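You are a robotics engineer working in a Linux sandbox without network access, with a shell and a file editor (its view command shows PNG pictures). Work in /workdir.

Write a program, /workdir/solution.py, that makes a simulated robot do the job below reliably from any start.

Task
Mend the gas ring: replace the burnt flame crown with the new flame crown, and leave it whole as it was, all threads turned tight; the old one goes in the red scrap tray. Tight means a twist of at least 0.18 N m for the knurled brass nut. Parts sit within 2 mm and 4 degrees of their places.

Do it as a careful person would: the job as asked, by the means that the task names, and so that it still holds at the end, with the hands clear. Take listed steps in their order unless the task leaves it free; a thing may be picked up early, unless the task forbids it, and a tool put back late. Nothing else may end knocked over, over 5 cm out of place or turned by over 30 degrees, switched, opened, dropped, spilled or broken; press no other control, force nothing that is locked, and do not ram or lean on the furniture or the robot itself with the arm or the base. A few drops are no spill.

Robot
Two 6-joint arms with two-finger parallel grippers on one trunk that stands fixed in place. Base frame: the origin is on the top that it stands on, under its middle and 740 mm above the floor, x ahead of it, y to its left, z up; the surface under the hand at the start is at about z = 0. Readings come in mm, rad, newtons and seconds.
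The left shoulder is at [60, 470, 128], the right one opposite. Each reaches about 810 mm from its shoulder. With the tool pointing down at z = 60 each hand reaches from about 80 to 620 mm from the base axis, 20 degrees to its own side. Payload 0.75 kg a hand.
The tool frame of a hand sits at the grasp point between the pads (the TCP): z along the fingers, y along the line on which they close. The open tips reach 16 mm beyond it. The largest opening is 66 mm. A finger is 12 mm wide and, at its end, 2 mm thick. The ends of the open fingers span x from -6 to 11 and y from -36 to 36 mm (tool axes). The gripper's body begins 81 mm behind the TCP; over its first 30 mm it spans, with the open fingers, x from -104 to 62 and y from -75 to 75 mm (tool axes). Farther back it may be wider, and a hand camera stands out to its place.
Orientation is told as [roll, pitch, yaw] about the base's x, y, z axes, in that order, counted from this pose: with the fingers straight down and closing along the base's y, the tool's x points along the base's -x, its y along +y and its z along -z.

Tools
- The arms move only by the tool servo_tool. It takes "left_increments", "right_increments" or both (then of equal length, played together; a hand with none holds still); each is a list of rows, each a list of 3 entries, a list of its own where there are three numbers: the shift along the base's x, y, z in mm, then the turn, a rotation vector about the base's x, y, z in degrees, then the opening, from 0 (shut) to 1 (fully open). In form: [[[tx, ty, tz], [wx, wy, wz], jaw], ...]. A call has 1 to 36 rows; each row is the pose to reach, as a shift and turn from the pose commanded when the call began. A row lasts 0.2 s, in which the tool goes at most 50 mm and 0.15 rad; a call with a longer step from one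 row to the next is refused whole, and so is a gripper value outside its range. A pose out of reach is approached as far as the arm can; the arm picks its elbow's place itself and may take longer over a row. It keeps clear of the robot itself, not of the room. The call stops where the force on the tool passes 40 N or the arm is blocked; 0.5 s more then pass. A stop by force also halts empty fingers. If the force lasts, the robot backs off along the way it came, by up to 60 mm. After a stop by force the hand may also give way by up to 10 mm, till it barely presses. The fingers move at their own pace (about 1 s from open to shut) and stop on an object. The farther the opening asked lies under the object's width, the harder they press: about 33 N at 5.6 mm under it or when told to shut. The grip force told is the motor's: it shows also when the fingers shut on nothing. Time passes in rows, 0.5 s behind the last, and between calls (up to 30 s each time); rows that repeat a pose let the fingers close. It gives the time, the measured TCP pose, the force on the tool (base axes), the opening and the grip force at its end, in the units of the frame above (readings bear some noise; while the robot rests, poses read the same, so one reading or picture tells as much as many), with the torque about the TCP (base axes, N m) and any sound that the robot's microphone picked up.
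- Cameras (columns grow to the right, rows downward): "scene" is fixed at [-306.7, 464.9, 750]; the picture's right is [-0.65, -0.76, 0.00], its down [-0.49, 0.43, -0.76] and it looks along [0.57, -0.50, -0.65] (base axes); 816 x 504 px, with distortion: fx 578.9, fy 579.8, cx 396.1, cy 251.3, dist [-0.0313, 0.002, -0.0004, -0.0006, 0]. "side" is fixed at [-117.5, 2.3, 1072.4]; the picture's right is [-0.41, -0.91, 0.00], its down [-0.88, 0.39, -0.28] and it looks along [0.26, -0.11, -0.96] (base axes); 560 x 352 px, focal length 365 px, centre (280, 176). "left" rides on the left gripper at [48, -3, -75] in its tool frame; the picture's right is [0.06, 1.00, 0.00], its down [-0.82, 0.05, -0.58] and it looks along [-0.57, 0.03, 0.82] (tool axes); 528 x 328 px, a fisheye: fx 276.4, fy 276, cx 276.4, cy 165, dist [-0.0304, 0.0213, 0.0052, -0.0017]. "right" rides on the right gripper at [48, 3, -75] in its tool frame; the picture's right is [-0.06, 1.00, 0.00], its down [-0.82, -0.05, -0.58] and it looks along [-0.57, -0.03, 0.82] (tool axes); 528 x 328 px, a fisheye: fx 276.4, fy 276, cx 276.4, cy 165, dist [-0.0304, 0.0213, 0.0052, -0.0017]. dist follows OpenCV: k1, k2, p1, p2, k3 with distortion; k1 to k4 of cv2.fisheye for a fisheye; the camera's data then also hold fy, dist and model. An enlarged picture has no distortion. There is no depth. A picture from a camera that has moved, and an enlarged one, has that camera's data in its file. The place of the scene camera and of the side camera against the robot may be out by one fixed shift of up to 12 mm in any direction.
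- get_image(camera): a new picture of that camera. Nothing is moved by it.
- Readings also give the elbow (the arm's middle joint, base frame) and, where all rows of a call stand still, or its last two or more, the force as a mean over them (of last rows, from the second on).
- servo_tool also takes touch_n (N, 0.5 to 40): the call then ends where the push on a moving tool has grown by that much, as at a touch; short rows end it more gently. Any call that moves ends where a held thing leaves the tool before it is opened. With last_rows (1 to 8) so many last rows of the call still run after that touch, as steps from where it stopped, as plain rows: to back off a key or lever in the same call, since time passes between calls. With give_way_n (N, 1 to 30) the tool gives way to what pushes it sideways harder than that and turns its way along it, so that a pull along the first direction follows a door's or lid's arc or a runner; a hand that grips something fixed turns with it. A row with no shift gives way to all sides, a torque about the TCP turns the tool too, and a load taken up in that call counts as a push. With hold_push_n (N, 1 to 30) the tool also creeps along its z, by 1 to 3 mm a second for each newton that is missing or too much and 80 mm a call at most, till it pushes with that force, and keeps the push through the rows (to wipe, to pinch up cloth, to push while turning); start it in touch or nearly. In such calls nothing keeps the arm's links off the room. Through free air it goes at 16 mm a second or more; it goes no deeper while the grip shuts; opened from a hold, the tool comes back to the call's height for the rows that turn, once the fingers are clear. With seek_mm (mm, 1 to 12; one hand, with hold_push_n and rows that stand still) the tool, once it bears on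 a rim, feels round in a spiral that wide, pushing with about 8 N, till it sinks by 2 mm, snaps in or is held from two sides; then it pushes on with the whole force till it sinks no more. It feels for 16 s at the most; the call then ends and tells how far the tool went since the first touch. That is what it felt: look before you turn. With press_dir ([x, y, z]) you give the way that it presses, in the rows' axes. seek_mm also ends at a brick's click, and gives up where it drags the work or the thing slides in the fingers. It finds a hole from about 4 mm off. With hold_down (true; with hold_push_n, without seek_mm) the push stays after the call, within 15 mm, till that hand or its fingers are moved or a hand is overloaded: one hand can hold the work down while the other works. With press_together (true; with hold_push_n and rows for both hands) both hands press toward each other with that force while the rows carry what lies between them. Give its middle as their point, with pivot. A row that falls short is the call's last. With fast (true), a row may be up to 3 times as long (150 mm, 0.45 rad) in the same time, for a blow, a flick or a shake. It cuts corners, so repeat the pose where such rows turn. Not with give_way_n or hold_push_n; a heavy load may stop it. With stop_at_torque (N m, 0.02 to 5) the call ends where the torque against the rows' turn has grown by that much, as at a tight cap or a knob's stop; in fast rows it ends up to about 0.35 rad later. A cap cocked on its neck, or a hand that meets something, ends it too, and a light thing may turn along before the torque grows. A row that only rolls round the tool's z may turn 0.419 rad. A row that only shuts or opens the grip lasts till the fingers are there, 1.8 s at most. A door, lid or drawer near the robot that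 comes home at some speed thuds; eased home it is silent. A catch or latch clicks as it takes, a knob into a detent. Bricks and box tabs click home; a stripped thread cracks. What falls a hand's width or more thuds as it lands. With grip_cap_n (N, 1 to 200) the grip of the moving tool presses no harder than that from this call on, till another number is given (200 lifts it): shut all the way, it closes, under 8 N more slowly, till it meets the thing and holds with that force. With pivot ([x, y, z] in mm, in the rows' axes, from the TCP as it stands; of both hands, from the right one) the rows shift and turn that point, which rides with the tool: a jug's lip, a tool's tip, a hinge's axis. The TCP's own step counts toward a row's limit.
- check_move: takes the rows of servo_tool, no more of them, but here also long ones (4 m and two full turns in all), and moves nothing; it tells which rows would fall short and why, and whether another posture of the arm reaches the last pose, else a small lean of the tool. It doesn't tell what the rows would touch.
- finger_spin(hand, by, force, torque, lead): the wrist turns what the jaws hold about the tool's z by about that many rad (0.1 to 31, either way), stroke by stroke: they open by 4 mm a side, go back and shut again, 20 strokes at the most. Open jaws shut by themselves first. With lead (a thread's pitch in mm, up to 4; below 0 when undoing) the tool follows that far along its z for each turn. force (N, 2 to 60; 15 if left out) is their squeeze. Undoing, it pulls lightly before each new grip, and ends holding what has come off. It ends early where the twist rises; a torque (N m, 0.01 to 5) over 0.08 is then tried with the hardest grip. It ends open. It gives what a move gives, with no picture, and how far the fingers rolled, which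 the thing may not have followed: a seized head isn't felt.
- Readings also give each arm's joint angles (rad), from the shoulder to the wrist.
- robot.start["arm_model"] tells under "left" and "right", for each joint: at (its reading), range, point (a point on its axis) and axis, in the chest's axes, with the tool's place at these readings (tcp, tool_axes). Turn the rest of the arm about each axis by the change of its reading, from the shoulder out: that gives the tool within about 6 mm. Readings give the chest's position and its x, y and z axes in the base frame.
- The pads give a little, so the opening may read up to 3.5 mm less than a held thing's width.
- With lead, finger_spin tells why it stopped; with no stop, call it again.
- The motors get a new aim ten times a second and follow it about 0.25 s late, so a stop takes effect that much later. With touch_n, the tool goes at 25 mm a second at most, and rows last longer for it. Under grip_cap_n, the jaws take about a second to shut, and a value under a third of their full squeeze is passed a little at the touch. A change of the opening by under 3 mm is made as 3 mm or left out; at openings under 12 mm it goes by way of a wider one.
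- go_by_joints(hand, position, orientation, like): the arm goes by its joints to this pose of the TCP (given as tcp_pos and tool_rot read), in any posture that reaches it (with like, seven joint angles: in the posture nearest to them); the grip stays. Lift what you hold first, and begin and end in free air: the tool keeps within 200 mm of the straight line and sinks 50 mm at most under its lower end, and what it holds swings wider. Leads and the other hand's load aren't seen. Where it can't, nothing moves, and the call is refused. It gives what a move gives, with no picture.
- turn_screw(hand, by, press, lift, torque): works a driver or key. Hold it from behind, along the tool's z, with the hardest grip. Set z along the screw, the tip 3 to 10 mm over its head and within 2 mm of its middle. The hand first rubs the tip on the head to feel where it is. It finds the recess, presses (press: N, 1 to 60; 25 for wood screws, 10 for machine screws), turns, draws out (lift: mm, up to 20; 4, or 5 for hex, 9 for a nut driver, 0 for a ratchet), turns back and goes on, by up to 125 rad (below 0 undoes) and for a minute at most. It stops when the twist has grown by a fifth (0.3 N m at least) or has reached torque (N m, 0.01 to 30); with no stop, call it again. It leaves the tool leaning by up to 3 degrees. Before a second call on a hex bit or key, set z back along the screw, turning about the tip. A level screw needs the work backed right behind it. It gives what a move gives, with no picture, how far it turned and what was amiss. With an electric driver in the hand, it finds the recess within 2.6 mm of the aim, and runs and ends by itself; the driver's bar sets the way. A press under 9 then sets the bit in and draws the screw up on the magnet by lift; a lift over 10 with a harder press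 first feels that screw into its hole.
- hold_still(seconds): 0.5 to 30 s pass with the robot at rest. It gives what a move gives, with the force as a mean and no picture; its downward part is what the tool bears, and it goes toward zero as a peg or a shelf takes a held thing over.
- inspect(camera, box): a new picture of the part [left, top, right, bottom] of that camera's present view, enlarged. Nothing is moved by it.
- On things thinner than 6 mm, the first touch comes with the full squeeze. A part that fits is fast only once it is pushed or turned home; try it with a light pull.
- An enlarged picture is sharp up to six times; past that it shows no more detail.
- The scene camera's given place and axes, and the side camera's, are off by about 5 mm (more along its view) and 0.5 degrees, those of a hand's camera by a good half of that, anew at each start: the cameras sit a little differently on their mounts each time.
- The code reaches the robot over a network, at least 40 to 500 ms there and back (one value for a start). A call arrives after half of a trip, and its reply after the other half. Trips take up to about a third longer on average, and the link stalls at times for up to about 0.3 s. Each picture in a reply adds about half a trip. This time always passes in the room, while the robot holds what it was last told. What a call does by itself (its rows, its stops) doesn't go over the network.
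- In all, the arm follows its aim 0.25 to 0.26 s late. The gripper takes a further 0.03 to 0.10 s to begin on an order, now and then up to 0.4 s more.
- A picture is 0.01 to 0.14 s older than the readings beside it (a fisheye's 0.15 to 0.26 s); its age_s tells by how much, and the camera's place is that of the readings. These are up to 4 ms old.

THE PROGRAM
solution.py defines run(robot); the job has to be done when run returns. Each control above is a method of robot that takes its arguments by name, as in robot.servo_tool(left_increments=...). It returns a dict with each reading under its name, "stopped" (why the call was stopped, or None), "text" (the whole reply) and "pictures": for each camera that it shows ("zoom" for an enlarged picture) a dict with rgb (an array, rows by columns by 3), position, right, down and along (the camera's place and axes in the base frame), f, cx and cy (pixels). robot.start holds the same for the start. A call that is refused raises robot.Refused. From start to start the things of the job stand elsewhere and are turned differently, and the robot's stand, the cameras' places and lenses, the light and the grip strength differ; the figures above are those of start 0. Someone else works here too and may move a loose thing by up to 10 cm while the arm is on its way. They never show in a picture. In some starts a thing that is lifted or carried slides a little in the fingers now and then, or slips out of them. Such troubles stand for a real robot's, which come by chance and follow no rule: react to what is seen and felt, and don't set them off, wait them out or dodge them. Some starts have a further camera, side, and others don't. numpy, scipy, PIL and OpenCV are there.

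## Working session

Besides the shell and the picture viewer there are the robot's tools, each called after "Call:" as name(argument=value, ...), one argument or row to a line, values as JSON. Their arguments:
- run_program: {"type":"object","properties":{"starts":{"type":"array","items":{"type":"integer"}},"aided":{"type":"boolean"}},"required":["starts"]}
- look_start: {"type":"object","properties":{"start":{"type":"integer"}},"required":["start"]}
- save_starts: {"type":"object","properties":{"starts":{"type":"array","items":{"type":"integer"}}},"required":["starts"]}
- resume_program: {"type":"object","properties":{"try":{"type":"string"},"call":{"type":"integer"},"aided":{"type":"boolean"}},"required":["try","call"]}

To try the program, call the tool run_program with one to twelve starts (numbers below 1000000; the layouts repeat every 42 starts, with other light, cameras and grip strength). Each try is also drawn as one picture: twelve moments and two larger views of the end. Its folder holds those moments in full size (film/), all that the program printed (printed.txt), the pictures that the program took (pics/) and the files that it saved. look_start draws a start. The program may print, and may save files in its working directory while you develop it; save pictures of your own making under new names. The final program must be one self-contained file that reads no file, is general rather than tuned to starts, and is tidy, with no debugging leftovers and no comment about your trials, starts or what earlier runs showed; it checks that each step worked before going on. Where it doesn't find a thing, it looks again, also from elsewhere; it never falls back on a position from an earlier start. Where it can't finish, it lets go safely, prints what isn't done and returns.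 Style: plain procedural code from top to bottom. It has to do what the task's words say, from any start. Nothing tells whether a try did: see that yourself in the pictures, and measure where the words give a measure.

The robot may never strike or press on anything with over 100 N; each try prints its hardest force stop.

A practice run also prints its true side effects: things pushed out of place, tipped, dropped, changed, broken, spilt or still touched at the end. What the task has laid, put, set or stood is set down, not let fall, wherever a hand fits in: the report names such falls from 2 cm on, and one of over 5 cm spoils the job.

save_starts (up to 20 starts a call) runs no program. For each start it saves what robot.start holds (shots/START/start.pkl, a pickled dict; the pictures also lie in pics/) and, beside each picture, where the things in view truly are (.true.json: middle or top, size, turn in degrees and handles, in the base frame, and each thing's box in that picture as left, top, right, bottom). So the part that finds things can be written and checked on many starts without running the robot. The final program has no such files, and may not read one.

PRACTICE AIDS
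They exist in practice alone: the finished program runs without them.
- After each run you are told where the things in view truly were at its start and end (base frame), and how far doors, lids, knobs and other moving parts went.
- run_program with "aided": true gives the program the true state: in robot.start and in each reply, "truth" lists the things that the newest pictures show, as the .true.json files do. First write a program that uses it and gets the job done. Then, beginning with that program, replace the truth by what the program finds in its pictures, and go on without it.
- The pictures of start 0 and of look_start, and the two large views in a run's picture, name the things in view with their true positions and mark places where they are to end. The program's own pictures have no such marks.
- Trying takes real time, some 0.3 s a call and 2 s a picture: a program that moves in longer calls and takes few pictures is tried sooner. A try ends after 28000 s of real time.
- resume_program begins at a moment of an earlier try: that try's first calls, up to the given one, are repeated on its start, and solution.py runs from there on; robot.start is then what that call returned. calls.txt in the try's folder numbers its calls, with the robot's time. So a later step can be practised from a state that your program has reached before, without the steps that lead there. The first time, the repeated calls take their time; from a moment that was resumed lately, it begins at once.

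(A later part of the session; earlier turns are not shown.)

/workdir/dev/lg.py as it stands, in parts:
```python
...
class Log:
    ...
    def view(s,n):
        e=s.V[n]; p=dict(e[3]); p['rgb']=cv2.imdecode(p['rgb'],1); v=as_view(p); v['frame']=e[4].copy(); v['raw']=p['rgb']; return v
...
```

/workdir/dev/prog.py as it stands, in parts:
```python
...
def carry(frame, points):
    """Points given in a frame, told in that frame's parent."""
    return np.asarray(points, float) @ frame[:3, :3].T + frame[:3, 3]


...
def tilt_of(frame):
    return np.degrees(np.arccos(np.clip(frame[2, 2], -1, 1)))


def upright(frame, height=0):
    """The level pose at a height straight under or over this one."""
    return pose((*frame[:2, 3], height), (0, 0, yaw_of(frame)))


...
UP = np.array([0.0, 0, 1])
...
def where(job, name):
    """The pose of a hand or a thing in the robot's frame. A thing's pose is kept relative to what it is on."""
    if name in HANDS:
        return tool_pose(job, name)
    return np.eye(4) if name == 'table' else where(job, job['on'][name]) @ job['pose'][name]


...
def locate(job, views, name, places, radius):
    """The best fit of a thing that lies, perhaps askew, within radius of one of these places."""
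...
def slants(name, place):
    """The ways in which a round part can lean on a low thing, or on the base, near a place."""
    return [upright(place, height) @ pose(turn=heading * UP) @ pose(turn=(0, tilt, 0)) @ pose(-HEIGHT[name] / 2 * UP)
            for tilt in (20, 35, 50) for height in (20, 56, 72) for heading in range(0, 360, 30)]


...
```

```bash
cd /workdir; cat dev/p3.py dev/p4.py
```

```text
# ---------------------------------------------------------------- fitting shapes to pictures

def as_view(picture):
    """A picture with its camera: pose, focal lengths, centre, and the lens as a table of ideal and bent radii."""
    frame = pose(picture['position'])
    frame[:3, :3] = Rotation.from_matrix(np.c_[picture['right'], picture['down'], picture['along']]).as_matrix()
    fisheye = picture.get('model') == 'fisheye'
    ideal = np.tan(np.linspace(1e-6, 1.5, 500))
    bent = np.arctan(ideal) if fisheye else ideal
    bent = bent * np.polyval(np.r_[1, picture.get('dist', [])[:4 if fisheye else 2]][::-1], bent ** 2)
    rgb = cv2.GaussianBlur(picture['rgb'].astype(np.float32), (0, 0), 0.7)
    return {'frame': frame, 'ideal': ideal, 'bent': bent, 'rgb': rgb, 'glare': max(0.92 * rgb[..., 0].max(), 180),
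            'f': np.array([picture['f'], picture.get('fy', picture['f'])]),
            'centre': np.array([picture['cx'], picture['cy']]) - 0.5}


def project(view, points):
    local = carry(inv(view['frame']), points)
    flat = local[..., :2] / np.maximum(local[..., 2:], 1)
    radius = np.linalg.norm(flat, axis=-1, keepdims=True)
    return view['centre'] + view['f'] * flat * np.interp(radius, view['ideal'], view['bent'] / view['ideal'])


def rays(view, pixels):
    flat = (np.asarray(pixels, float) - view['centre']) / view['f']
    radius = np.linalg.norm(flat, axis=-1, keepdims=True)
    ahead = np.interp(radius, view['bent'], view['bent'] / view['ideal'])
    return unit(np.concatenate([flat, ahead], -1) @ view['frame'][:3, :3].T)


def sample(picture, pixels):
    return cv2.remap(picture, np.float32(pixels), None, cv2.INTER_LINEAR, borderMode=cv2.BORDER_REPLICATE)


def tint(rgb):
    """Brightness and two colour ratios, as logarithms: their differences don't depend on the light."""
    r, g, b = np.moveaxis(np.log(rgb + 12), -1, 0)
    return np.stack([0.08 * (r + g + b), 1.3 * (r - g), g - b], -1)


def first_hits(view, scene, pixels):
    """Distance to, and paint of, what each pixel shows of the scene's (shape, pose) pairs."""
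    eye = view['frame'][:3, 3]
    quads = np.concatenate([carry(frame, shape['quads']) for shape, frame in scene]) - eye
    normals = np.concatenate([shape['normals'] @ frame[:3, :3].T for shape, frame in scene])
    paint = np.concatenate([shape['paint'] for shape, _ in scene])
    offset = np.sum(normals * quads.mean(1), 1)
    front = offset < -1e-6
    quads, normals, paint, offset = quads[front], normals[front], paint[front], offset[front]
    walls = np.cross(quads, np.roll(quads, -1, 1))
    walls *= np.sign(np.sum(walls.sum(1) * quads.mean(1), 1))[:, None, None]
    sight = rays(view, pixels)
    inside = np.ones((len(quads), len(sight)), bool)
    for k in range(4):
        inside &= walls[:, k].astype(np.float32) @ sight.T.astype(np.float32) >= -1e-4
    face, ray = np.nonzero(inside)
    depth = offset[face] / np.minimum(np.sum(normals[face] * sight[ray], 1), -1e-9)
    order = np.argsort(-depth)
    distance, seen = np.full(len(sight), np.inf), np.full(len(sight), TABLE)
    distance[ray[order]], seen[ray[order]] = depth[order], paint[face[order]]
    return distance, seen


def outline(view, shape, frame, others, spacing=6):
    """Visible edge points of a shape, with their normals in the picture and the paint on either side."""
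    edges = shape['edges']
    toward = carry(inv(frame), view['frame'][:3, 3]) - edges[:, 0]
    front = np.sum(edges[:, 2:] * toward[:, None], 2) > 0
    crease = front.all(1) & (np.sum(edges[:, 2] * edges[:, 3], 1) < 0.3)
    edges = edges[(front[:, 0] != front[:, 1]) | crease]
    along = np.diff(project(view, carry(frame, edges[:, :2])), axis=1)[:, 0]
    run = np.r_[0, np.cumsum(np.minimum(np.linalg.norm(along, axis=1), 600))]
    index, share = np.divmod(np.interp(np.arange(1, run[-1], spacing), run, np.arange(len(run))), 1)
    index = index.astype(int)
    points = edges[index, 0] + share[:, None] * (edges[index, 1] - edges[index, 0])
    normals = unit(along[index])[:, ::-1] * [1, -1]
    pixels = project(view, carry(frame, points))
    keep = np.all((pixels > 4) & (pixels < np.array(view['rgb'].shape[1::-1]) - 5), 1)
    points, normals, pixels = points[keep], normals[keep], pixels[keep]
    probes = np.concatenate([pixels + k * normals for k in (0, -2, 2)])
    distance, paint = (x.reshape(3, -1) for x in first_hits(view, [(shape, frame)] + others, probes))
    keep = distance[0] > np.linalg.norm(carry(frame, points) - view['frame'][:3, 3], axis=1) - 0.3
    if shape['paint'][0] != FINGER:
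        keep &= np.all(paint != FINGER, 0)
    return points[keep], normals[keep], paint[1:, keep]


def edge_candidates(view, pixels, normals, paint, reach):
    """Places along each normal where the picture has an edge, and how well each suits the expected paint."""
    steps = np.arange(-reach - 3, reach + 4)
    lines = pixels[:, None] + steps[:, None] * normals[:, None]
    sideways = normals[:, None, ::-1] * [1, -1]
    colour = np.mean([sample(view['rgb'], lines + k * sideways) for k in (-1.5, 0, 1.5)], 0)
    slope = np.linalg.norm(colour[:, 3:-1] - colour[:, 1:-3], axis=2)
    before, here, after = slope[:, :-2], slope[:, 1:-1], slope[:, 2:]
    peak = (here > before) & (here >= after)
    places = steps[3:-3] + np.clip(0.5 * (after - before) / (2 * here - before - after + 1e-6), -0.5, 0.5)
    tints = tint(colour)
    change = tints[:, 5:-1] - tints[:, 1:-5]
    wanted = tint(PAINT[paint[1]]) - tint(PAINT[paint[0]])
    suits = np.einsum('nkc,nc->nk', change, wanted) / (np.sum(wanted ** 2, 1)[:, None] + 1e-9)
    suits = np.clip(suits / 0.4 - 0.15, 0, 1) * np.clip(np.einsum('nkc,nc->nk', unit(change), unit(wanted)) / 0.7, 0, 1)
    glare, shiny = np.int8(colour[..., 0] > view['glare']), np.int8(paint == BRASS)
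    suits[(glare[:, 5:-1] - glare[:, 1:-5]) * (shiny[1] - shiny[0])[:, None] > 0] = 1
    suits[paint[0] == paint[1]] = 0.35
    return places, peak * suits * np.clip((here - 2.5) / 6, 0, 1)


def fit(views, shape, guess, others, slack, reaches=(16, 7, 4), start=None):
    """Fit a shape's edges to the views. slack: how far (mm, degrees) each of the six axes may be off the guess.

    Returns the pose, the share of the outline that was found, and the number of outline points."""
    frame = guess if start is None else start
    slack = np.array(slack, float)
    for reach in reaches:
        found = []
        for view in views:
            points, normals, paint = outline(view, shape, frame, others)
            if len(points):
                pixels = project(view, carry(frame, points))
                slopes = [np.sum((project(view, carry(moved(frame, 0.01 * axis), points)) - pixels) * normals, 1) / 0.01
                          for axis in np.eye(6)]
                places, merit = edge_candidates(view, pixels, normals, paint, reach)
                found.append((np.transpose(slopes), places, merit, paint[0] != paint[1]))
        if not found:
            return guess, 0.0, 0
        slopes, places, merit, telling = (np.concatenate(column) for column in zip(*found))
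        step = np.zeros(6)
        for width in np.geomspace(reach / 2, max(reach / 8, 0.8), 12):
            weight = merit * np.exp(-0.5 * ((places - (slopes @ step)[:, None]) / width) ** 2)
            total = weight.sum(1) + 1e-9
            aim = (weight * places).sum(1) / total
            trust = total / (total + 0.3) / (1 + width) ** 2
            step = np.linalg.solve((slopes.T * trust) @ slopes + np.diag(slack ** -2),
                                   (slopes.T * trust) @ aim - gap(guess, frame) * slack ** -2)
        frame = moved(frame, step)
    return frame, float(np.sum(total[telling] > 0.25) / max(telling.sum(), 60)), int(telling.sum())


def on_plane(view, pixels, height):
    """Where the pixels' rays meet a level plane."""
    sight, eye = rays(view, pixels), view['frame'][:3, 3]
    return eye + sight * (height - eye[2]) / np.minimum(sight[..., 2:], -1e-3)


def sweep(view, shape, guess, radius, yaws):
    """Slide a shape's outline over the picture, up to radius and at these turns: (score, pose) where it suits."""
    corners = carry(guess, shape['quads']).reshape(-1, 3)
    height = np.percentile(corners[:, 2], 60)
    size = np.linalg.norm(corners[:, :2] - guess[:2, 3], axis=1).max()
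    cell = max(size / 60, radius / 110, 0.7)
    span = int(radius / cell)
    half = span + int(2 * size / cell)
    ticks = np.arange(-half, half + 1) * cell
    plane = np.dstack([*np.meshgrid(ticks + guess[0, 3], ticks + guess[1, 3]), np.full((len(ticks),) * 2, height)])
    level = sample(view['rgb'], project(view, plane))
    slopes = np.dstack(np.gradient(cv2.GaussianBlur(tint(level), (0, 0), 1.2), axis=(1, 0)))
    best = []
    for yaw in yaws:
        frame = guess @ pose(turn=(0, 0, yaw))
        points, normals, paint = outline(view, shape, frame, [], 3)
        pixels = project(view, carry(frame, points))
        places = on_plane(view, pixels, height)
        across = unit(on_plane(view, pixels + normals[:, ::-1] * [1, -1], height) - places)[:, 1::-1] * [1, -1]
        cells = np.rint((places[:, :2] - guess[:2, 3]) / cell).astype(int) + half - span
        wanted = tint(PAINT[paint[1]]) - tint(PAINT[paint[0]])
        usable = np.flatnonzero((paint[0] != paint[1]) & np.all((cells >= 0) & (cells <= 2 * (half - span)), 1))
        score = np.zeros((2 * span + 1,) * 2, np.float32)
        usable = usable[::len(usable) // 200 + 1]
        for k in usable:
            kernel = np.outer(across[k], wanted[k]).ravel() * 6 / (wanted[k] @ wanted[k])
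            window = slopes[cells[k, 1]:cells[k, 1] + len(score), cells[k, 0]:cells[k, 0] + len(score)]
            score += np.clip(cv2.transform(window, kernel[None]), -0.3, 1) / len(usable)
        rows, columns = np.nonzero((score >= cv2.dilate(score, np.ones((7, 7)))) & (score > 0.6 * score.max()))
        best += [(value, moved(frame, ((c - span) * cell, (r - span) * cell, 0)))
                 for value, r, c in sorted(zip(score[rows, columns], rows, columns))[-3:]]
    return best


def likeliest(scored, count, apart=0):
    """The best few of the (score, pose) pairs that lie so many mm apart."""
    frames = []
    for _, frame in sorted(scored, key=lambda pair: -pair[0]):
        if all(np.linalg.norm(gap(frame, other)[:3]) >= apart for other in frames):
            frames.append(frame)
    return frames[:count]


# ---------------------------------------------------------------- moving the arms

HANDS = ('left', 'right')
DOWN = np.diag([-1.0, 1, -1, 1])
UP = np.array([0.0, 0, 1])
TIP = 16
HAND_LENGTH = 200
CARRY_HEIGHT = 135
FULL_OPENING = 66
LANE = 335
ROLLS = np.arange(-150, 151, 15)


def require(condition, trouble):
    if not condition:
        raise RuntimeError(trouble)


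def require_found(job, name, condition, trouble='is not where it was'):
    """As require(), and the thing counts as lost so that it is searched for."""
    if not condition:
        lose(job, name)
    require(condition, f'the {name} {trouble}')


def polar(job, hand, frame):
    """Distance (mm) and bearing (degrees) of a pose from the arm's upright axis."""
    x, y = frame[:2, 3] - job['shoulder'][hand][:2]
    return np.hypot(x, y), np.degrees(np.arctan2(y, x))


def tool_pose(job, hand):
    """The tool's reading, corrected by what the hand's camera has shown of its height and tilt."""
    frame = pose(job['reading'][hand + '_tcp_pos'])
    frame[:3, :3] = Rotation.from_euler('xyz', job['reading'][hand + '_tool_rot']).as_matrix()
    swing = pose(turn=(0, 0, polar(job, hand, frame)[1]))
    return moved(frame @ DOWN, carry(swing, job['trim'][hand]).ravel())


def where(job, name):
    """The pose of a hand or a thing in the robot's frame. A thing's pose is kept relative to what it is on."""
    if name in HANDS:
        return tool_pose(job, name)
    return np.eye(4) if name == 'table' else where(job, job['on'][name]) @ job['pose'][name]


def note(job, name, body, frame):
    job['on'][name], job['pose'][name] = body, inv(where(job, body)) @ frame
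    job['lost'].discard(name)


def lose(job, name):
    """Keep no more of a thing than the place on the table round which to look for it."""
    note(job, name, 'table', upright(where(job, name)))
    job['lost'].add(name)
    job['just lost'] = name


def load(job, body):
    """What is on a thing or in a hand."""
    return [name for name in job['on'] if job['on'][name] == body]


def known(job, name):
    return name not in SHAPE or name not in job['lost'] and known(job, job['on'][name])


def servo(job, hand, steps, **stops):
    """Play a list of gap() steps, each counted from the present command, and let the arm come to rest."""
    rows = [[[float(x) for x in step[:3]], [float(x) for x in step[3:]], job['jaw'][hand]] for step in steps]
    job['reading'] = job['robot'].servo_tool(**{hand + '_increments': rows + rows[-1:] * 2}, **stops)
    job['roll axis'][hand] = carry(pose(turn=rows[-1][1]), job['roll axis'][hand])
    for name in load(job, hand):
        require_found(job, name, grips(job, hand, name), 'slipped out of the fingers')
    require(stops or not job['reading']['stopped'], job['reading']['stopped'])


def grips(job, hand, name):
    return -4 < job['reading'][hand + '_width'] - WIDTH[name] < 3


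def push(job, hand):
    """The upward force on the tool (N), with the joints' friction in it."""
    return job['reading'].get(hand + '_mean force', job['reading'][hand + '_wrist_force'])[2]


def set_jaw(job, hand, width):
    job['jaw'][hand] = min(width / FULL_OPENING, 1.0)
    servo(job, hand, np.zeros((1, 6)))


def glide(job, hand, target):
    """One straight move to the target, without winding the wrist up."""
    start = tool_pose(job, hand)
    bearings = [polar(job, hand, frame)[1] for frame in (start, target)]
    ends = [gap(DOWN, moved(frame, (0, 0, 0, 0, 0, -bearing))) for frame, bearing in zip((start, target), bearings)]
    shift, turn = np.linalg.norm((ends[1] - ends[0]).reshape(2, 3), axis=1)
    shares = [0]
    while shares[-1] < 1:
        distance = polar(job, hand, pose((ends[0] + shares[-1] * (ends[1] - ends[0]))[:3]))[0]
        shares.append(shares[-1] + 1 / max(shift / 25, (turn + np.degrees(shift / distance)) / 7.5, 1))
    path = [ends[0] + share / shares[-1] * (ends[1] - ends[0]) for share in shares]
    path = [pose(p[:3], (0, 0, polar(job, hand, pose(p[:3]))[1])) @ pose(turn=p[3:]) @ DOWN for p in path]
    for k in range(0, len(path) - 1, 30):
        servo(job, hand, [gap(path[k], frame) for frame in path[k + 1:k + 31]])


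def swing(job, hand, shift):
    """A small shift made by wrist and shoulder alone, which stick far less than waist and elbow."""
    tool = tool_pose(job, hand)
    arm = (tool[:3, 3] - job['shoulder'][hand]) * [1, 1, 0]
    lift = np.dot(shift, tool[:3, 2]) / tool[2, 2] * UP
    turn = np.cross(tool[:3, 2], shift - lift) / HAND_LENGTH + np.cross(arm, lift) / (arm @ arm)
    return np.r_[shift, np.degrees(turn)]


def settle(job, hand, target, within):
    """Take up the joints' give and friction till the tool reads within so many mm of the target."""
    for tries in range(24):
        if push(job, hand) > 6 and abs(gap(tool_pose(job, hand), target)[2]) < 3.5:
            target = moved(target, 0.8 * UP)  # it has touched down already
        error = gap(tool_pose(job, hand), target)
        allowed = within * max(tries / 7, 1)
        high = abs(error[2]) > allowed + 0.7
        require(abs(push(job, hand)) < 14, 'the hand met something')
        if np.abs(error[:3]).max() > allowed + 2.5 or np.linalg.norm(error[3:]) > 0.8 + allowed / 2:
            glide(job, hand, target)
        elif high or np.hypot(*error[:2]) > allowed:
            servo(job, hand, [swing(job, hand, np.r_[error[:2], high * (error[2] + 0.5 * np.sign(error[2]))])])
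        else:
            return
    require(False, 'the hand did not get to its place')


def travel(job, hand, target):
    """Rise, cross above the things on the table and in front of those at its back, and come down to the target."""
    start = tool_pose(job, hand)
    if start[2, 3] < CARRY_HEIGHT - 10:
        settle(job, hand, at_height(start, CARRY_HEIGHT), 5)
    start, above = (at_height(frame, max(frame[2, 3], CARRY_HEIGHT)) for frame in (start, target))
    for frame in (start, above):
        if frame[0, 3] > LANE and abs(above[1, 3] - start[1, 3]) > 100:
            glide(job, hand, moved(frame, (LANE - frame[0, 3], 0, 0)))
    glide(job, hand, above)
    settle(job, hand, target, 5)


def aimed(job, hand, point, roll=0, lean=0):
    """The tool with its fingertips at a point, rolled from the arm's own bearing and leaning away from its camera."""
    yaw = polar(job, hand, pose(point))[1] + roll
    return pose(point, (0, 0, yaw)) @ pose(turn=(0, -lean, 0)) @ DOWN @ pose((0, 0, -TIP))


def strain(job, hand, tool):
    """By how many mm the wrist is out of reach, so close in that the elbow stands out, or too near the trunk."""
    x, y, z = carry(at_height(tool, CARRY_HEIGHT), (0, 0, -HAND_LENGTH)) - job['shoulder'][hand]
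    from_trunk = min(np.hypot(*point[:2]) for point in carry(tool, [(-60, 0, -100), (50, 0, -100)]))
    return max(np.linalg.norm((x, y, z)) - 580, 165 - np.hypot(x, abs(y) - 65), 105 - from_trunk, 0)


def roll_of(job, hand, tool):
    return (yaw_of(tool @ DOWN) - polar(job, hand, tool)[1] + 180) % 360 - 180


def effort(job, hand, tool):
    """How awkward a pose is for the arm; of two like poses, the one nearer to the present roll is easier."""
    roll, present = roll_of(job, hand, tool), roll_of(job, hand, tool_pose(job, hand))
    return abs(roll) + 0.3 * abs(roll - present) + 10 * strain(job, hand, tool)


def easiest(job, hand, tools):
    return min(tools, key=lambda tool: effort(job, hand, tool))


def park(job, hand):
    x, y, _ = job['shoulder'][hand]
    travel(job, hand, aimed(job, hand, (x + 200, y - 110 * np.sign(y), 250)))


def use(job, hand):
    """Get the other arm out of this one's way."""
    if job['busy'] not in (None, hand):
        park(job, job['busy'])
    job['busy'] = hand
```

```bash
cd /workdir; cat dev/lg.py dev/near.py dev/drop2.py dev/debug.py; ls runs | tail -8
```

```text
import sys,pickle; sys.path.insert(0,'/workdir/dev')
from prog import *
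import prog
np.set_printoptions(precision=2,suppress=True,linewidth=200)
class Log:
    def __init__(s,run):
        s.L=pickle.load(open(run+'/log.pkl','rb')); s.V={e[1]:e for e in s.L if e[0]=='view'}; s.F=[e for e in s.L if e[0]=='fit']
    def view(s,n):
        e=s.V[n]; p=dict(e[3]); p['rgb']=cv2.imdecode(p['rgb'],1); v=as_view(p); v['frame']=e[4].copy(); v['raw']=p['rgb']; return v
    def shape(s,w,state,n):
        if w[0]=='+': return assembly(dict(state,reading=s.job(n)['reading']),w[1:])[0]
        if w=='fingers': e=s.V[n]; return finger_shape(e[7][e[2]][1])
        return SHAPE[w]
    def others(s,f): return [(finger_shape(w) if o=='fingers' else SHAPE[o],fr) for o,fr,w in f[6]]
    def job(s,n):
        j=dict(s.V[n][5]); j['reading']=([s.L[0][2]]+[e[4] for e in s.L if e[0]=='call' and e[1]<=n and 'left_tcp_pos' in e[4]])[-1]; return j
    def draw(s,n,scale=1.5,only=None):
        v=s.view(n); im=cv2.resize(np.clip(255*(v['raw']/255.)**0.7,0,255).astype(np.uint8)[...,::-1],None,fx=scale,fy=scale,interpolation=cv2.INTER_CUBIC).copy()
        best={}
        for f in s.F:
            if n in f[3] and (f[2] not in best or f[5][1]>=best[f[2]][5][1]): best[f[2]]=f
        t=str(n)
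        for k,(w,f) in enumerate(best.items()):
            if only and w not in only: continue
            others=s.others(f)
            pts,nrm,paint=outline(v,s.shape(w,f[7],n),f[5][0],others,5)
            for p in project(v,carry(f[5][0],pts)): cv2.circle(im,tuple(int(x) for x in np.rint(((p+.5)*scale-.5)*8)),7,[(0,255,255),(255,0,255),(0,255,0),(0,0,255)][k%4],-1,cv2.LINE_AA,3)
            t+=' %s %.2f'%(w,f[5][1])
        cv2.putText(im,t,(4,16),0,0.5,(255,255,255),1,cv2.LINE_AA)
        return im
def montage(ims,cols,out='/tmp/m.png'):
    h=max(i.shape[0] for i in ims); w=max(i.shape[1] for i in ims); M=np.zeros((h*((len(ims)+cols-1)//cols),w*cols,3),np.uint8)
    for k,i in enumerate(ims): r,c=divmod(k,cols); M[r*h:r*h+i.shape[0],c*w:c*w+i.shape[1]]=i
    cv2.imwrite(out,M)
if __name__=='__main__':
    # lg.py scale cols run:n,n,n run:n ...
    ims=[]
    for a in sys.argv[3:]:
        r,ns=a.split(':'); g=Log('runs/'+r)
        ims+=[g.draw(int(n),float(sys.argv[1])) for n in ns.split(',')]
    montage(ims,int(sys.argv[2]))
import sys,glob; sys.path.insert(0,'dev')
from lg import *
for run in sys.argv[1:]:
    g=Log(run); E=[e for e in g.L if e[0]=='enter']; out=[]
    for k,e in enumerate(E):
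        if e[2]=='spot_near':
            n=([x for x in E[k:] if x[2]=='observe']+[(0,-5)])[0][1]+1; name=e[3][1]
            fs=[f for f in g.F if n in f[3] and f[2]=='+'+name]
            if not fs: continue
            r=max(fs,key=lambda f:f[5][1])[5]; t=g.V[n+1][6][name]
            d=np.linalg.norm(carry(r[0],HEIGHT[name]/2*UP)-np.r_[t[0],np.mean(t[1])])
            out.append('%s %.2f/%d t%.0f:%d d%.0f'%(name[:3],r[1],r[2],tilt_of(r[0]),t[3],d))
    if out: print(run[5:],' | '.join(out))

def _t(name):
    t = _D['truth'].get(name); b = _D['truth']['ring']
    stud = np.array(b[0]) - 40.3 * np.array([np.cos(np.radians(b[2])), np.sin(np.radians(b[2]))])
    return 'r %.0f z %s tilt %s' % (np.hypot(*(t[0] - stud)), t[1], t[3])
def script(job):
    import builtins
    say = builtins.print
    globals()['print'] = lambda *a, **k: say(*a, **k) if 'file' in k or a[0] == 'calls' else _say('PRINT', *a)
    manage(job, 'support', 'base')
    rng = np.random.default_rng(int(abs(where(job, 'base')[0, 3]) * 1000))
    for name, count in DROPS:
        for k in range(count):
            for attempt in range(3):
                try:
                    search(job, name); pick_up(job, name, 'base'); hand = job['on'][name]
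                    d = gap(where(job, 'base'), free_spot(job, hand, name, [])); a, r = np.arctan2(d[1], d[0]), rng.uniform(10, 170)
                    frame = moved(where(job, 'base'), (r * np.cos(a), r * np.sin(a), 0))
                    travel(job, hand, at_height(carry_pose(job, hand, name, frame), CARRY_HEIGHT))
                    break
                except RuntimeError: back_off(job)
            else: break
            lose(job, name); set_jaw(job, hand, 66); set_jaw(job, hand, 66); take_view(job, 'scene'); n = _D['n']; was = _t(name)
            job['places tried'] = []
            ok = manage(job, name, 'table'); take_view(job, 'scene')
            say(n, name, 'aim %.0f:' % r, was, '->', ok, _t(name), _D['n'] - n)
            if not ok: return
            if _D['truth'][name][3] > 60: break
DROPS = [('support', 5)]

# ======== debug wrapper
import pickle, traceback, copy, time
np.set_printoptions(precision=2, suppress=True, linewidth=200)
_NAMES = {'pan support': 'support', 'new flame crown': 'new crown', 'burnt flame crown': 'old crown', 'enamel burner cap': 'cap',
          'knurled brass nut': 'nut', 'red scrap tray': 'tray', 'cast iron gas ring': 'ring', 'leaflet': 'leaflet'}
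_D = {'log': [], 'n': 0, 'job': None, 'truth': {}, 'depth': 0, 'out': open('trace.txt', 'w'), 'views': 0}
def _say(*a): print('%4d' % _D['n'], ' ' * _D['depth'], *a, file=_D['out'], flush=True)
def _state(job): return copy.deepcopy({k: v for k, v in job.items() if k not in ('robot', 'reading', 'bare')})
def _note(r):
    for t in r.get('truth') or []:
        if t['name'] in _NAMES and 'centre' in t:
            v = (t['centre'][:2], t['foot_top_z'], t['yaw'], t['tilt'])
            if _D['truth'].get(_NAMES[t['name']]) != v: _say('   TRUE', _NAMES[t['name']], v)
            _D['truth'][_NAMES[t['name']]] = v
class _Spy:
    def __init__(s, robot): s._r = robot; s.start = robot.start; s.Refused = robot.Refused
    def __getattr__(s, k):
        def f(**a):
            r = getattr(s._r, k)(**a); _D['n'] += 1; _note(r)
            _D['log'].append(('call', _D['n'], k, a, {x: y for x, y in r.items() if x not in ('pictures', 'truth')}))
            if r.get('stopped'): _say('STOPPED', k, r['stopped'])
            for l in r['text'].split('\n'):
                if 'sound' in l.lower() or 'heard' in l.lower(): _say('SOUND', l[:200])
            if k == 'finger_spin': _say('SPIN', a, [l for l in r['text'].split('\n') if not l.startswith(('left_', 'right_', 'chest'))])
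            for p in (r.get('pictures') or {}).values():
                q = dict(p); q['rgb'] = cv2.imencode('.jpg', p['rgb'], [cv2.IMWRITE_JPEG_QUALITY, 97, cv2.IMWRITE_JPEG_SAMPLING_FACTOR, 0x111111])[1]; _D['pic'] = q
            return r
        return f
def _short(x):
    if isinstance(x, np.ndarray): return str(np.round(x[:3, 3] if x.shape == (4, 4) else x, 1)) if x.size <= 16 else '..'
    if isinstance(x, (list, tuple)): return '[' + ','.join(_short(y) for y in x[:14]) + ']'
    return '' if isinstance(x, dict) else ('%.2f' % x if isinstance(x, float) else str(x))
def _trace(name):
    if name not in globals(): return
    inner = globals()[name]
    def outer(*a, **k):
        _say(name, *[_short(x) for x in a]); _D['depth'] += 1
        _D['log'].append(('enter', _D['n'], name, [_short(x) for x in a], _state(_D['job'])))
        try: r = inner(*a, **k)
        except Exception as x:
            if name == 'bring': _say('TROUBLE', x)
            raise
        finally: _D['depth'] -= 1
        if r is not None and name != 'observe': _say('=', name, _short(r))
        return r
    globals()[name] = outer
_take_view = take_view
def take_view(job, camera, box=None):
    v = _take_view(job, camera, box); v['id'] = _D['n']
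    _D['log'].append(('view', _D['n'], camera, _D['pic'], v['frame'].copy(), _state(job), dict(_D['truth']),
                      {h: (tool_pose(job, h), job['reading'][h + '_width']) for h in ('left', 'right')}))
    return v
def _which(shape):
    for k, s in SHAPE.items():
        if s is shape: return k
    return 'fingers' if shape['paint'][0] == FINGER else '+' + _D['whole']
_assembly = assembly
def assembly(job, name, *a): _D['whole'] = name; return _assembly(job, name, *a)
_fit = fit
def fit(views, shape, guess, others, *a, **k):
    r = _fit(views, shape, guess, others, *a, **k); w = _which(shape); up = pose((0, 0, 70 if 'base' in w else 0))
    _say('  fit', w, 'q %.2f n %d' % r[1:3], 'at', (r[0] @ up)[:3, 3], 'yaw %.1f' % yaw_of(r[0]), 'moved', gap(guess @ up, r[0] @ up))
    _D['log'].append(('fit', _D['n'], w, [v.get('id') for v in views], guess, r, [(_which(s), f, s['quads'][..., 1].max() * 2 - 84) for s, f in others], _state(_D['job'])))
    return r
_trim_arm = trim_arm
def trim_arm(job, hand, *a):
    r = _trim_arm(job, hand, *a); _say('  trim', job['trim'][hand].ravel()[2:5]); return r
_see_part = see_part
def see_part(job, views, name):
    _see_part(job, views, name); P = job['pose'][name]; _say('  part', name, P[:3, 3], 'tilt %.1f yaw %.1f' % (tilt_of(P), yaw_of(P)), seated(job, name), _D['truth'].get(name))
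_settle = settle
def settle(job, hand, target, within, *a, **k):
    n = _D['n']; r = _settle(job, hand, target, within, *a, **k)
    _say('settle', _short(target), within, 'calls', _D['n'] - n, 'left', gap(tool_pose(job, hand), target), 'F', np.array(job['reading'][hand + '_wrist_force']))
    return r
_set_jaw = set_jaw
def set_jaw(job, hand, width, *a, **k):
    t = tool_pose(job, hand); r = _set_jaw(job, hand, width, *a, **k)
    _say('jaw', width, '->', job['reading'][hand + '_width'], job['reading'][hand + '_grasp_force'], 'shift', gap(t, tool_pose(job, hand))); return r
for _n in 'park find_mount observe reach_round sink let_go set_down put_on free_spot unscrew screw_on lift tip_over spot spot_near choose_way clear_hands bring back_off tighten wrench twist_steps'.split(): _trace(_n)
_mend = mend
def mend(job):
    _D['job'] = job; _note(job['reading'])
    if SEED_TRUTH:
        for k, n in (('base', 'support'), ('new crown', 'new crown'), ('tray', 'tray')):
            if n in _D['truth']: note(job, k, 'table', pose(_D['truth'][n][0] + [0], (0, 0, _D['truth'][n][2])))
    return (globals().get('script') or _mend)(job)
_run = run
def run(robot):
    _D['log'].append(('start', 0, {x: y for x, y in robot.start.items() if x != 'pictures'}))
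    try: _run(_Spy(robot))
    except Exception: print(traceback.format_exc().strip().split('\n')[-1]); _say(traceback.format_exc())
    finally: pickle.dump(_D['log'], open('log.pkl', 'wb')); print('calls', _D['n'], 'cpu %.0f' % time.process_time())
SEED_TRUTH = False
043_start39
043_start40
043_start41
046_start31
047_start33
047_start36
047_start39
047_start41
```

```bash
cd /workdir; for s in 33 36 39 41; do echo == $s; cat runs/047_start$s/printed.txt | cut -c1-200 | head; grep -n "TROUBLE" runs/047_start$s/trace.txt | cut -c1-120 | head -12; done
```

```text
== 33
54 support aim 58: r 91 z [-18.0, 137.0] tilt 36 -> False r 91 z [-18.0, 137.0] tilt 36 834
calls 888 cpu 267
624: 216   TROUBLE the support is nowhere to be seen
1126: 386   TROUBLE the support is nowhere to be seen
1638: 553   TROUBLE the support is nowhere to be seen
2140: 720   TROUBLE the support is nowhere to be seen
2642: 887   TROUBLE the support is nowhere to be seen
== 36
44 support aim 142: r 144 z [-8.0, 108.0] tilt 27 -> True r 144 z [-8.0, 108.0] tilt 27 7
89 support aim 167: r 168 z [0.0, 38.0] tilt 0 -> True r 168 z [0.0, 38.0] tilt 0 6
130 support aim 72: r 79 z [-6.0, 131.0] tilt 40 -> False r 79 z [-6.0, 131.0] tilt 40 772
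calls 902 cpu 279
763: 283   TROUBLE the support is nowhere to be seen
1277: 434   TROUBLE the support is nowhere to be seen
1791: 589   TROUBLE the support is nowhere to be seen
2310: 747   TROUBLE the support is nowhere to be seen
2829: 901   TROUBLE the support is nowhere to be seen
== 39
58 support aim 85: r 86 z [-7.0, 128.0] tilt 38 -> False r 86 z [-7.0, 128.0] tilt 38 766
calls 824 cpu 262
632: 210   TROUBLE the support is nowhere to be seen
1146: 364   TROUBLE the support is nowhere to be seen
1660: 518   TROUBLE the support is nowhere to be seen
2164: 670   TROUBLE the support is nowhere to be seen
2673: 823   TROUBLE the support is nowhere to be seen
== 41
50 support aim 106: r 129 z [-17.0, 132.0] tilt 34 -> False r 129 z [-17.0, 132.0] tilt 34 800
calls 850 cpu 253
618: 200   TROUBLE the support is nowhere to be seen
1130: 362   TROUBLE the support is nowhere to be seen
1627: 527   TROUBLE the support is nowhere to be seen
2129: 689   TROUBLE the support is nowhere to be seen
2616: 849   TROUBLE the support is nowhere to be seen
```

```bash
cd /workdir; export OPENBLAS_NUM_THREADS=1; for s in 33 36 39 41; do grep -n "spot_near" runs/047_start$s/trace.txt | cut -c1-60 | head -5; echo; done; cat dev/p2.py | sed -n 1,200p | grep -n -i "support" ; cat dev/p1.py | head -80
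```

```text
115:  54   spot_near  support support ..
564: 201   spot_near  support base [-150 -135 -120 -105  -90
584: 208   spot_near  support base [-45 -30 -15   0  15  30 
604: 212   spot_near  support base [ 60  75  90 105 120 135 
1066: 371   spot_near  support base [-150 -135 -120 -105  -9

111:  44   spot_near  support support ..
173:  89   spot_near  support support ..
237: 130   spot_near  support support ..
701: 269   spot_near  support base [-150 -135 -120 -105  -90
723: 274   spot_near  support base [-45 -30 -15   0  15  30 

111:  58   spot_near  support support ..
570: 200   spot_near  support base [-150 -135 -120 -105  -90
592: 204   spot_near  support base [-45 -30 -15   0  15  30 
612: 207   spot_near  support base [ 60  75  90 105 120 135 
1084: 351   spot_near  support base [-150 -135 -120 -105  -9

119:  50   spot_near  support support ..
558: 186   spot_near  support base [-150 -135 -120 -105  -90
578: 192   spot_near  support base [-45 -30 -15   0  15  30 
598: 195   spot_near  support base [ 60  75  90 105 120 135 
1070: 349   spot_near  support base [-150 -135 -120 -105  -9

19:def support_shape():
53:         'support': support_shape(), 'tray': tray_shape()}
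54:SEAT = {'old crown': 46, 'new crown': 46, 'cap': 60, 'nut': 69, 'support': 56}
55:WIDTH = {'old crown': 56, 'new crown': 56, 'cap': 60, 'nut': 25.5, 'support': 5.7}
56:HEIGHT = {'base': 81, 'tray': 25, 'old crown': 14, 'new crown': 14, 'cap': 9, 'nut': 13, 'support': 38}
57:RADIUS = {'base': 112, 'tray': 78, 'old crown': 28, 'new crown': 28, 'cap': 30, 'nut': 13, 'support': 75}
59:          'support': IRON}
60:REPEAT = {'base': 360, 'tray': 180, 'old crown': 15, 'new crown': 15, 'cap': 5, 'nut': 5, 'support': 90}
"""Replace the burnt flame crown of a gas ring.

The pan support, the nut and the cap are laid on the table and the burnt crown in the scrap tray. Then the new crown,
the cap, the nut (turned tight) and the support go back on the casting, which is called the base here.

The arms are soft and their readings are off, so every grip and every placing is steered by sight: models of the
fingers and the parts are fitted to the edges in the hand camera's pictures. Each step is checked in the same way, and
tried again from wherever the part then is. Lengths are in mm and angles in degrees.
"""
import cv2
import numpy as np
from scipy.spatial.transform import Rotation

# ---------------------------------------------------------------- poses

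def pose(position=(0, 0, 0), turn=(0, 0, 0)):
    """A 4 x 4 pose from a position (mm) and a rotation vector (degrees)."""
    result = np.eye(4)
    result[:3, :3] = Rotation.from_rotvec(turn, degrees=True).as_matrix()
    result[:3, 3] = position
    return result


def inv(frame):
    return np.linalg.inv(frame)


def carry(frame, points):
    """Points given in a frame, told in that frame's parent."""
    return np.asarray(points, float) @ frame[:3, :3].T + frame[:3, 3]


def gap(start, end):
    """Shift (mm) and turn (degrees) from one pose to another, in the parent's axes."""
    turn = Rotation.from_matrix(end[:3, :3] @ start[:3, :3].T).as_rotvec(degrees=True)
    return np.r_[end[:3, 3] - start[:3, 3], turn]


def moved(frame, step):
    """The pose that lies one gap() away from frame."""
    result = pose(turn=step[3:] if len(step) > 3 else (0, 0, 0)) @ frame
    result[:3, 3] = frame[:3, 3] + step[:3]
    return result


def at_height(frame, height):
    return moved(frame, (0, 0, height - frame[2, 3]))


def yaw_of(frame):
    return np.degrees(np.arctan2(frame[1, 0], frame[0, 0]))


def tilt_of(frame):
    return np.degrees(np.arccos(np.clip(frame[2, 2], -1, 1)))


def upright(frame, height=0):
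    """The level pose at a height straight under or over this one."""
    return pose((*frame[:2, 3], height), (0, 0, yaw_of(frame)))


def unit(vectors):
    return vectors / (np.linalg.norm(vectors, axis=-1, keepdims=True) + 1e-12)

# ---------------------------------------------------------------- shapes

TABLE, BLUE, IRON, BRASS, ENAMEL, STEEL, RED, FINGER, SOOT, RUST = range(10)
PAINT = np.array([[105, 120, 85], [70, 105, 130], [55, 48, 44], [165, 108, 30], [190, 162, 125],
                  [150, 135, 115], [180, 70, 60], [27, 32, 20], [24, 12, 6], [55, 35, 20]], np.float32)


def skin(rings, paint):
    """The surface through a closed run of closed rings of points: its quads and its sharp edges."""
    a = np.asarray(rings, float)
    b, d = np.roll(a, -1, 1), np.roll(a, -1, 0)
    c = np.roll(b, -1, 0)
    area = np.cross(c - a, d - b)
    normal = unit(area) * np.sign(np.sum(area * a))
    edges = np.concatenate([np.stack([a, b, normal, np.roll(normal, 1, 0)], 2),
```

```bash
cd /workdir; export OPENBLAS_NUM_THREADS=1; cat dev/p2.py; sed -n 112,135p runs/047_start33/trace.txt | cut -c1-150
```

```text
def base_shape():
    """The casting, with its origin on the table under the stud and x along the gas pipe."""
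    between, pipe = QUARTERS + 45, pose((0, 0, 26.6), (0, 90, 0))
    rim = [(66.2, 42), (81.5, 42), (83.3, 60.7), (81.9, 62.1), (77.5, 62.1), (76, 60), (76, 56), (66.2, 56)]
    return joined(
        lathe(rim, BLUE, 36),
        ribs([(26, 27.3), (76, 27.3), (76, 40.2), (26, 40.2)], 9.9, BLUE, between),
        ribs([(94.8, 0), (111.8, 0), (83.9, 49.7), (72.4, 49.7)], 17.4, BLUE, between),
        lathe([(0, 20), (29.7, 20), (31.9, 36), (31.9, 46), (20.5, 46), (20.5, 51), (19, 54), (0, 54)], IRON),
        lathe([(0, 50), (3, 50), (3, 69), (0, 69)], IRON, 16),
        lathe([(0, 69), (3, 69), (3, 80), (2.1, 81), (0, 81)], STEEL, 16),
        lathe([(0, 20), (11.4, 20), (9.4, 90), (14.3, 112), (14.3, 122), (0, 122)], IRON, 16, pipe),
        lathe([(0, 122), (8, 122), (8, 148), (4, 148), (4, 166), (0, 166)], BRASS, 12, pipe),
        ribs([(136, 42), (140, 42), (140, 53), (136, 53)], 29, BRASS, [0]))


def support_shape():
    return joined(lathe([(66.2, 0), (75, 0), (75, 7.5), (74.5, 8), (66.7, 8), (66.2, 7.5)], IRON, 36),
                  ribs([(21.1, 28.4), (60.4, 22.2), (60.4, 38), (21.1, 38)], 5.7, IRON, QUARTERS),
                  ribs([(64.2, 8), (73.6, 8), (73.6, 34), (69.6, 38), (60.4, 38), (60.4, 22.2)], 5.7, IRON, QUARTERS))


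def crown_shape(paint, tooth_paint):
    shape = joined(lathe([(21.6, 0), (28, 0), (28, 8.9), (21.6, 8.9)], paint),
                   ribs([(21.6, 8.9), (28, 8.9), (28, 14), (21.6, 14)], 4.3, paint, np.arange(24) * 15))
    shape['paint'][shape['quads'][..., 2].min(1) > 13] = tooth_paint
    return shape


def tray_shape():
    angle = np.radians(QUARTERS[:, None] + [0, 30, 60, 90]).ravel()
    corners = np.repeat([(55, 40), (-55, 40), (-55, -40), (55, -40)], 4, 0)
    return skin([np.c_[scale * (corners + r * np.c_[np.cos(angle), np.sin(angle)]), np.full(16, z)]
                 for scale, r, z in ((0, 0, 0), (1, 10, 0), (1, 10, 25), (1, 7.7, 25), (1, 7.7, 4), (0, 0, 4))], RED)


def finger_shape(width):
    """Both fingers in the tool frame. Only the edges that reach the tips are kept for fitting."""
    sections = [(16, 2, 2, 1, 1), (16, -2.6, 7.5, -0.1, 1.5), (-25, -17.4, 15.5, 4.1, 20.1),
                (-25.1, -21, 21, 2, 42), (-60, -21, 21, 2, 42), (-60, 0, 0, 22, 22)]
    rings = np.array([[(x0, y0, z), (x1, y0, z), (x1, y1, z), (x0, y1, z)] for z, x0, x1, y0, y1 in sections])
    shape = joined(*[skin((rings + [0.4, width / 2, 0]) * [1, side, 1], FINGER) for side in (-1, 1)])
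    shape['edges'] = shape['edges'][shape['edges'][:, :2, 2].max(1) > 0]
    return shape


QUARTERS = np.arange(4) * 90
SHAPE = {'base': base_shape(), 'old crown': crown_shape(SOOT, RUST), 'new crown': crown_shape(BRASS, BRASS),
         'cap': lathe([(3.6, 0), (30, 0), (30, 7.2), (28.2, 9), (3.6, 9)], ENAMEL),
         'nut': lathe([(3.3, 0), (12.5, 0), (12.4, 13), (3.3, 13)], BRASS),
         'support': support_shape(), 'tray': tray_shape()}
SEAT = {'old crown': 46, 'new crown': 46, 'cap': 60, 'nut': 69, 'support': 56}
WIDTH = {'old crown': 56, 'new crown': 56, 'cap': 60, 'nut': 25.5, 'support': 5.7}
HEIGHT = {'base': 81, 'tray': 25, 'old crown': 14, 'new crown': 14, 'cap': 9, 'nut': 13, 'support': 38}
RADIUS = {'base': 112, 'tray': 78, 'old crown': 28, 'new crown': 28, 'cap': 30, 'nut': 13, 'support': 75}
COLOUR = {'base': BLUE, 'tray': RED, 'old crown': IRON, 'new crown': BRASS, 'cap': ENAMEL, 'nut': BRASS,
          'support': IRON}
REPEAT = {'base': 360, 'tray': 180, 'old crown': 15, 'new crown': 15, 'cap': 5, 'nut': 5, 'support': 90}
THREAD = 6
  52  jaw 66 -> 65.7 0.1 shift [ 0.9  -1.    0.3   0.27 -0.21 -0.12]
  53  jaw 66 -> 65.7 0.0 shift [ 0.   -0.1   0.1  -0.   -0.   -0.11]
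  54  bring  support table
  54   spot_near  support support ..
  55    settle [ 259.6 -147.1  165. ] 5 calls 0 left [-1.5   0.31 -5.04 -0.61 -0.17  0.62] F [2.2 4.5 0.6]
  55    observe  right
  57      fit +support q 0.06 n 490 at [289.5  -88.64   0.97] yaw -126.7 moved [-1.65  7.41  0.97  7.76 -4.06  1.85]
  57      fit +support q 0.18 n 436 at [ 311.75 -106.52   -4.47] yaw -151.4 moved [ 1.85 -0.47 -4.47 -0.24  1.11 -3.  ]
  57      fit +support q 0.19 n 442 at [ 310.14 -107.28   -1.09] yaw -165.6 moved [-1.    0.03 -1.09 -4.89 -0.91 -2.1 ]
  57      fit +support q 0.15 n 475 at [ 306.74 -106.69   12.35] yaw -103.9 moved [-0.66 -0.64  1.35 -0.98  0.49 -0.43]
  57      fit +support q 0.18 n 509 at [ 306.5  -106.98    8.4 ] yaw -141.3 moved [-2.14 -0.92 -2.6  -2.35  3.7   2.15]
  57      fit +support q 0.10 n 659 at [ 287.26 -107.7    76.03] yaw -172.2 moved [ 1.11 -0.4  -0.97  4.02  1.17 -3.77]
  57      fit +support q 0.10 n 663 at [ 284.14 -107.76   79.32] yaw -97.0 moved [-2.01 -1.71  2.32  1.43  1.12  1.43]
  57      fit +support q 0.10 n 680 at [ 287.12 -107.49   73.47] yaw -169.9 moved [-2.78 -1.44  7.47  3.82 -1.61 -1.4 ]
  57      fit +support q 0.15 n 609 at [ 293.25 -107.55   43.89] yaw -104.3 moved [-0.4  -0.25 -0.11 -3.94  0.57 -0.89]
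  57      fit +support q 0.13 n 665 at [ 288.37 -107.17   72.35] yaw -104.1 moved [-1.53  0.13  6.35  5.63 -1.55 -0.64]
  57      fit +support q 0.10 n 623 at [ 296.15 -104.55   61.96] yaw -97.5 moved [ 0.    1.5   6.96  7.55 -1.28  0.92]
  57      fit +support q 0.13 n 590 at [ 297.38 -106.23   39.18] yaw -100.3 moved [-0.01 -0.17 -4.82 -1.59  2.24 -1.94]
  57      fit +support q 0.14 n 481 at [ 307.04 -106.15   17.83] yaw -167.5 moved [ 0.9  -0.1  -4.17  3.69 -1.88  1.01]
  57      fit +support q 0.21 n 471 at [ 309.15 -105.68   14.25] yaw -97.3 moved [ 4.26  0.37 -7.75  7.29 -3.29  0.96]
  57      fit +support q 0.08 n 657 at [ 302.34 -104.22   56.8 ] yaw -162.4 moved [-0.06  3.08  1.8   4.08  1.18  1.08]
  57      fit +support q 0.14 n 515 at [ 303.09 -105.75   24.81] yaw -98.7 moved [ 1.94  0.3  -8.19 -1.58 -2.14 -0.21]
  57      fit +support q 0.14 n 538 at [ 301.87 -105.46   32.52] yaw -105.0 moved [-0.53 -0.66 -0.48  0.96  3.97 -1.52]
  57   park  right
```

```bash
cd /workdir; export OPENBLAS_NUM_THREADS=1; python3 dev/lg.py 1.0 2 047_start33:56 047_start36:132 047_start39:60 047_start41:52 2>&1 | tail -3; python3 - <<'E'
import sys; sys.path.insert(0,'dev')
from lg import *
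for s in (33,36,39,41):
    g=Log(f'runs/047_start{s}'); E=[e for e in g.L if e[0]=='enter']
    print(s,[[x for x in E[k:] if x[2]=='observe'][0][1]+1 for k,e in enumerate(E) if e[2]=='spot_near'][:7])
E
```

```text
    e=s.V[n]; p=dict(e[3]); p['rgb']=cv2.imdecode(p['rgb'],1); v=as_view(p); v['frame']=e[4].copy(); v['raw']=p['rgb']; return v
      ~~~^^^
KeyError: 132
33 [56, 207, 211, 215, 377, 381, 385]
36 [47, 91, 133, 273, 278, 282, 427]
39 [60, 203, 206, 209, 355, 359, 363]
41 [52, 191, 194, 199, 354, 357, 361]
```

```bash
cd /workdir; export OPENBLAS_NUM_THREADS=1; python3 dev/lg.py 1.0 2 047_start33:56 047_start36:133 047_start39:60 047_start41:52 2>&1 | tail -3
```

```text
(no output)
```

View /tmp/m.png

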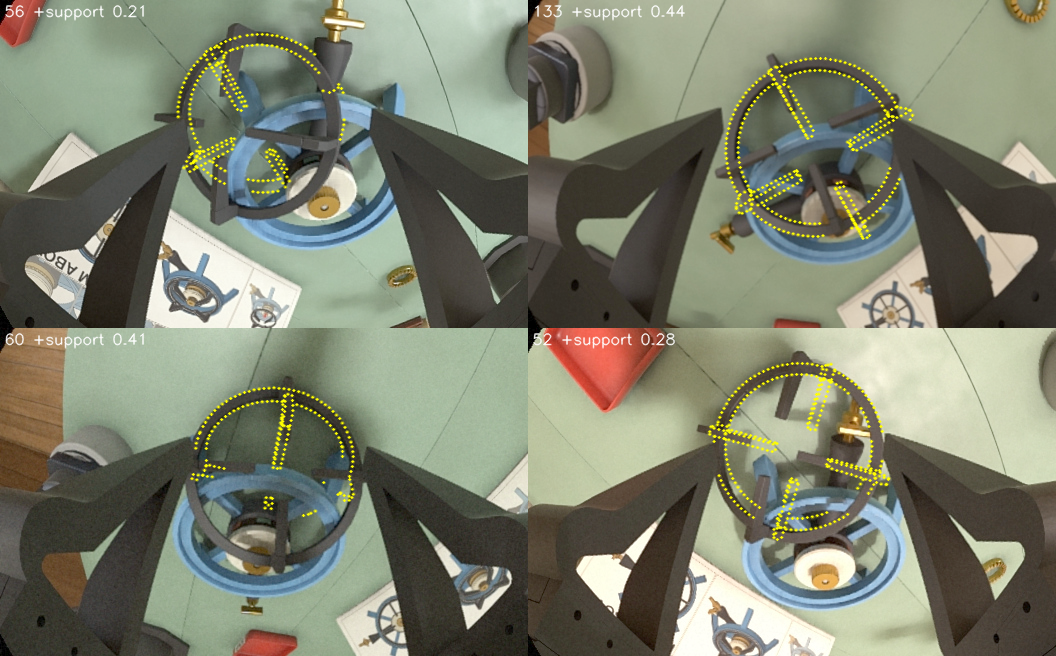

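```bash
cd /workdir; export OPENBLAS_NUM_THREADS=1; cat > /tmp/t1.py <<'E'
import sys,time; sys.path.insert(0,'dev')
from lg import *
for s,ns in eval(sys.argv[1]):
    g=Log(f'runs/047_start{s}')
    for n in ns:
        job=g.job(n); views=[g.view(n),g.view(n+1)]; t=g.V[n+1][6]['support']
        place=upright(where(job,'support' if n==ns[0] else 'base')); t0=time.process_time()
        r=locate(job,views,'support',slants('support',place),90)
        print(s,n,'q %.2f n %d tilt %.0f'%(r[1],r[2],tilt_of(r[0])),carry(r[0],19*UP),t,'%.0fs'%(time.process_time()-t0),flush=True)
E
python3 /tmp/t1.py "[(33,[56,207,211,215]),(36,[133,273,278,282])]" > /tmp/a.txt & python3 /tmp/t1.py "[(39,[60,203,206,209]),(41,[52,191,194,199])]" > /tmp/b.txt; wait; cat /tmp/a.txt /tmp/b.txt
```

```text
33 56 q 0.93 n 648 tilt 36 [ 313.29 -127.17   60.27] ([315.0, -137.0], [-18.0, 137.0], -134.0, 36) 32s
33 207 q 0.34 n 209 tilt 38 [343.8  -82.26  14.13] ([315.0, -137.0], [-18.0, 137.0], -134.0, 36) 32s
33 211 q 0.26 n 404 tilt 42 [ 317.89 -115.61   36.37] ([315.0, -137.0], [-18.0, 137.0], -134.0, 36) 31s
33 215 q 0.35 n 472 tilt 21 [ 323.56 -121.47   75.53] ([315.0, -137.0], [-18.0, 137.0], -134.0, 36) 33s
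36 133 q 0.95 n 631 tilt 40 [258.55  74.86  62.53] ([256.0, 72.0], [-6.0, 131.0], -125.0, 40) 34s
36 273 q 0.89 n 386 tilt 40 [256.57  74.45  62.07] ([256.0, 72.0], [-6.0, 131.0], -125.0, 40) 32s
36 278 q 0.90 n 701 tilt 40 [258.28  74.89  62.29] ([256.0, 72.0], [-6.0, 131.0], -125.0, 40) 29s
36 282 q 0.91 n 550 tilt 40 [258.53  75.97  62.05] ([256.0, 72.0], [-6.0, 131.0], -125.0, 40) 33s
39 60 q 0.89 n 622 tilt 38 [183.18  92.31  60.4 ] ([183.0, 89.0], [-7.0, 128.0], -74.0, 38) 32s
39 203 q 0.88 n 547 tilt 38 [183.49  93.97  60.65] ([183.0, 89.0], [-7.0, 128.0], -74.0, 38) 32s
39 206 q 0.93 n 636 tilt 38 [184.62  93.21  60.24] ([183.0, 89.0], [-7.0, 128.0], -74.0, 38) 33s
39 209 q 0.92 n 261 tilt 38 [187.36  94.67  59.57] ([183.0, 89.0], [-7.0, 128.0], -74.0, 38) 33s
41 52 q 0.95 n 769 tilt 33 [ 317.15 -139.36   57.03] ([317.0, -138.0], [-17.0, 132.0], -146.0, 34) 33s
41 191 q 0.25 n 226 tilt 54 [346.99 -95.9   53.73] ([317.0, -138.0], [-17.0, 132.0], -146.0, 34) 31s
41 194 q 0.17 n 235 tilt 27 [ 336.82 -107.48   14.35] ([317.0, -138.0], [-17.0, 132.0], -146.0, 34) 28s
41 199 q 0.35 n 200 tilt 54 [307.13 -86.38  13.9 ] ([317.0, -138.0], [-17.0, 132.0], -146.0, 34) 33s
```

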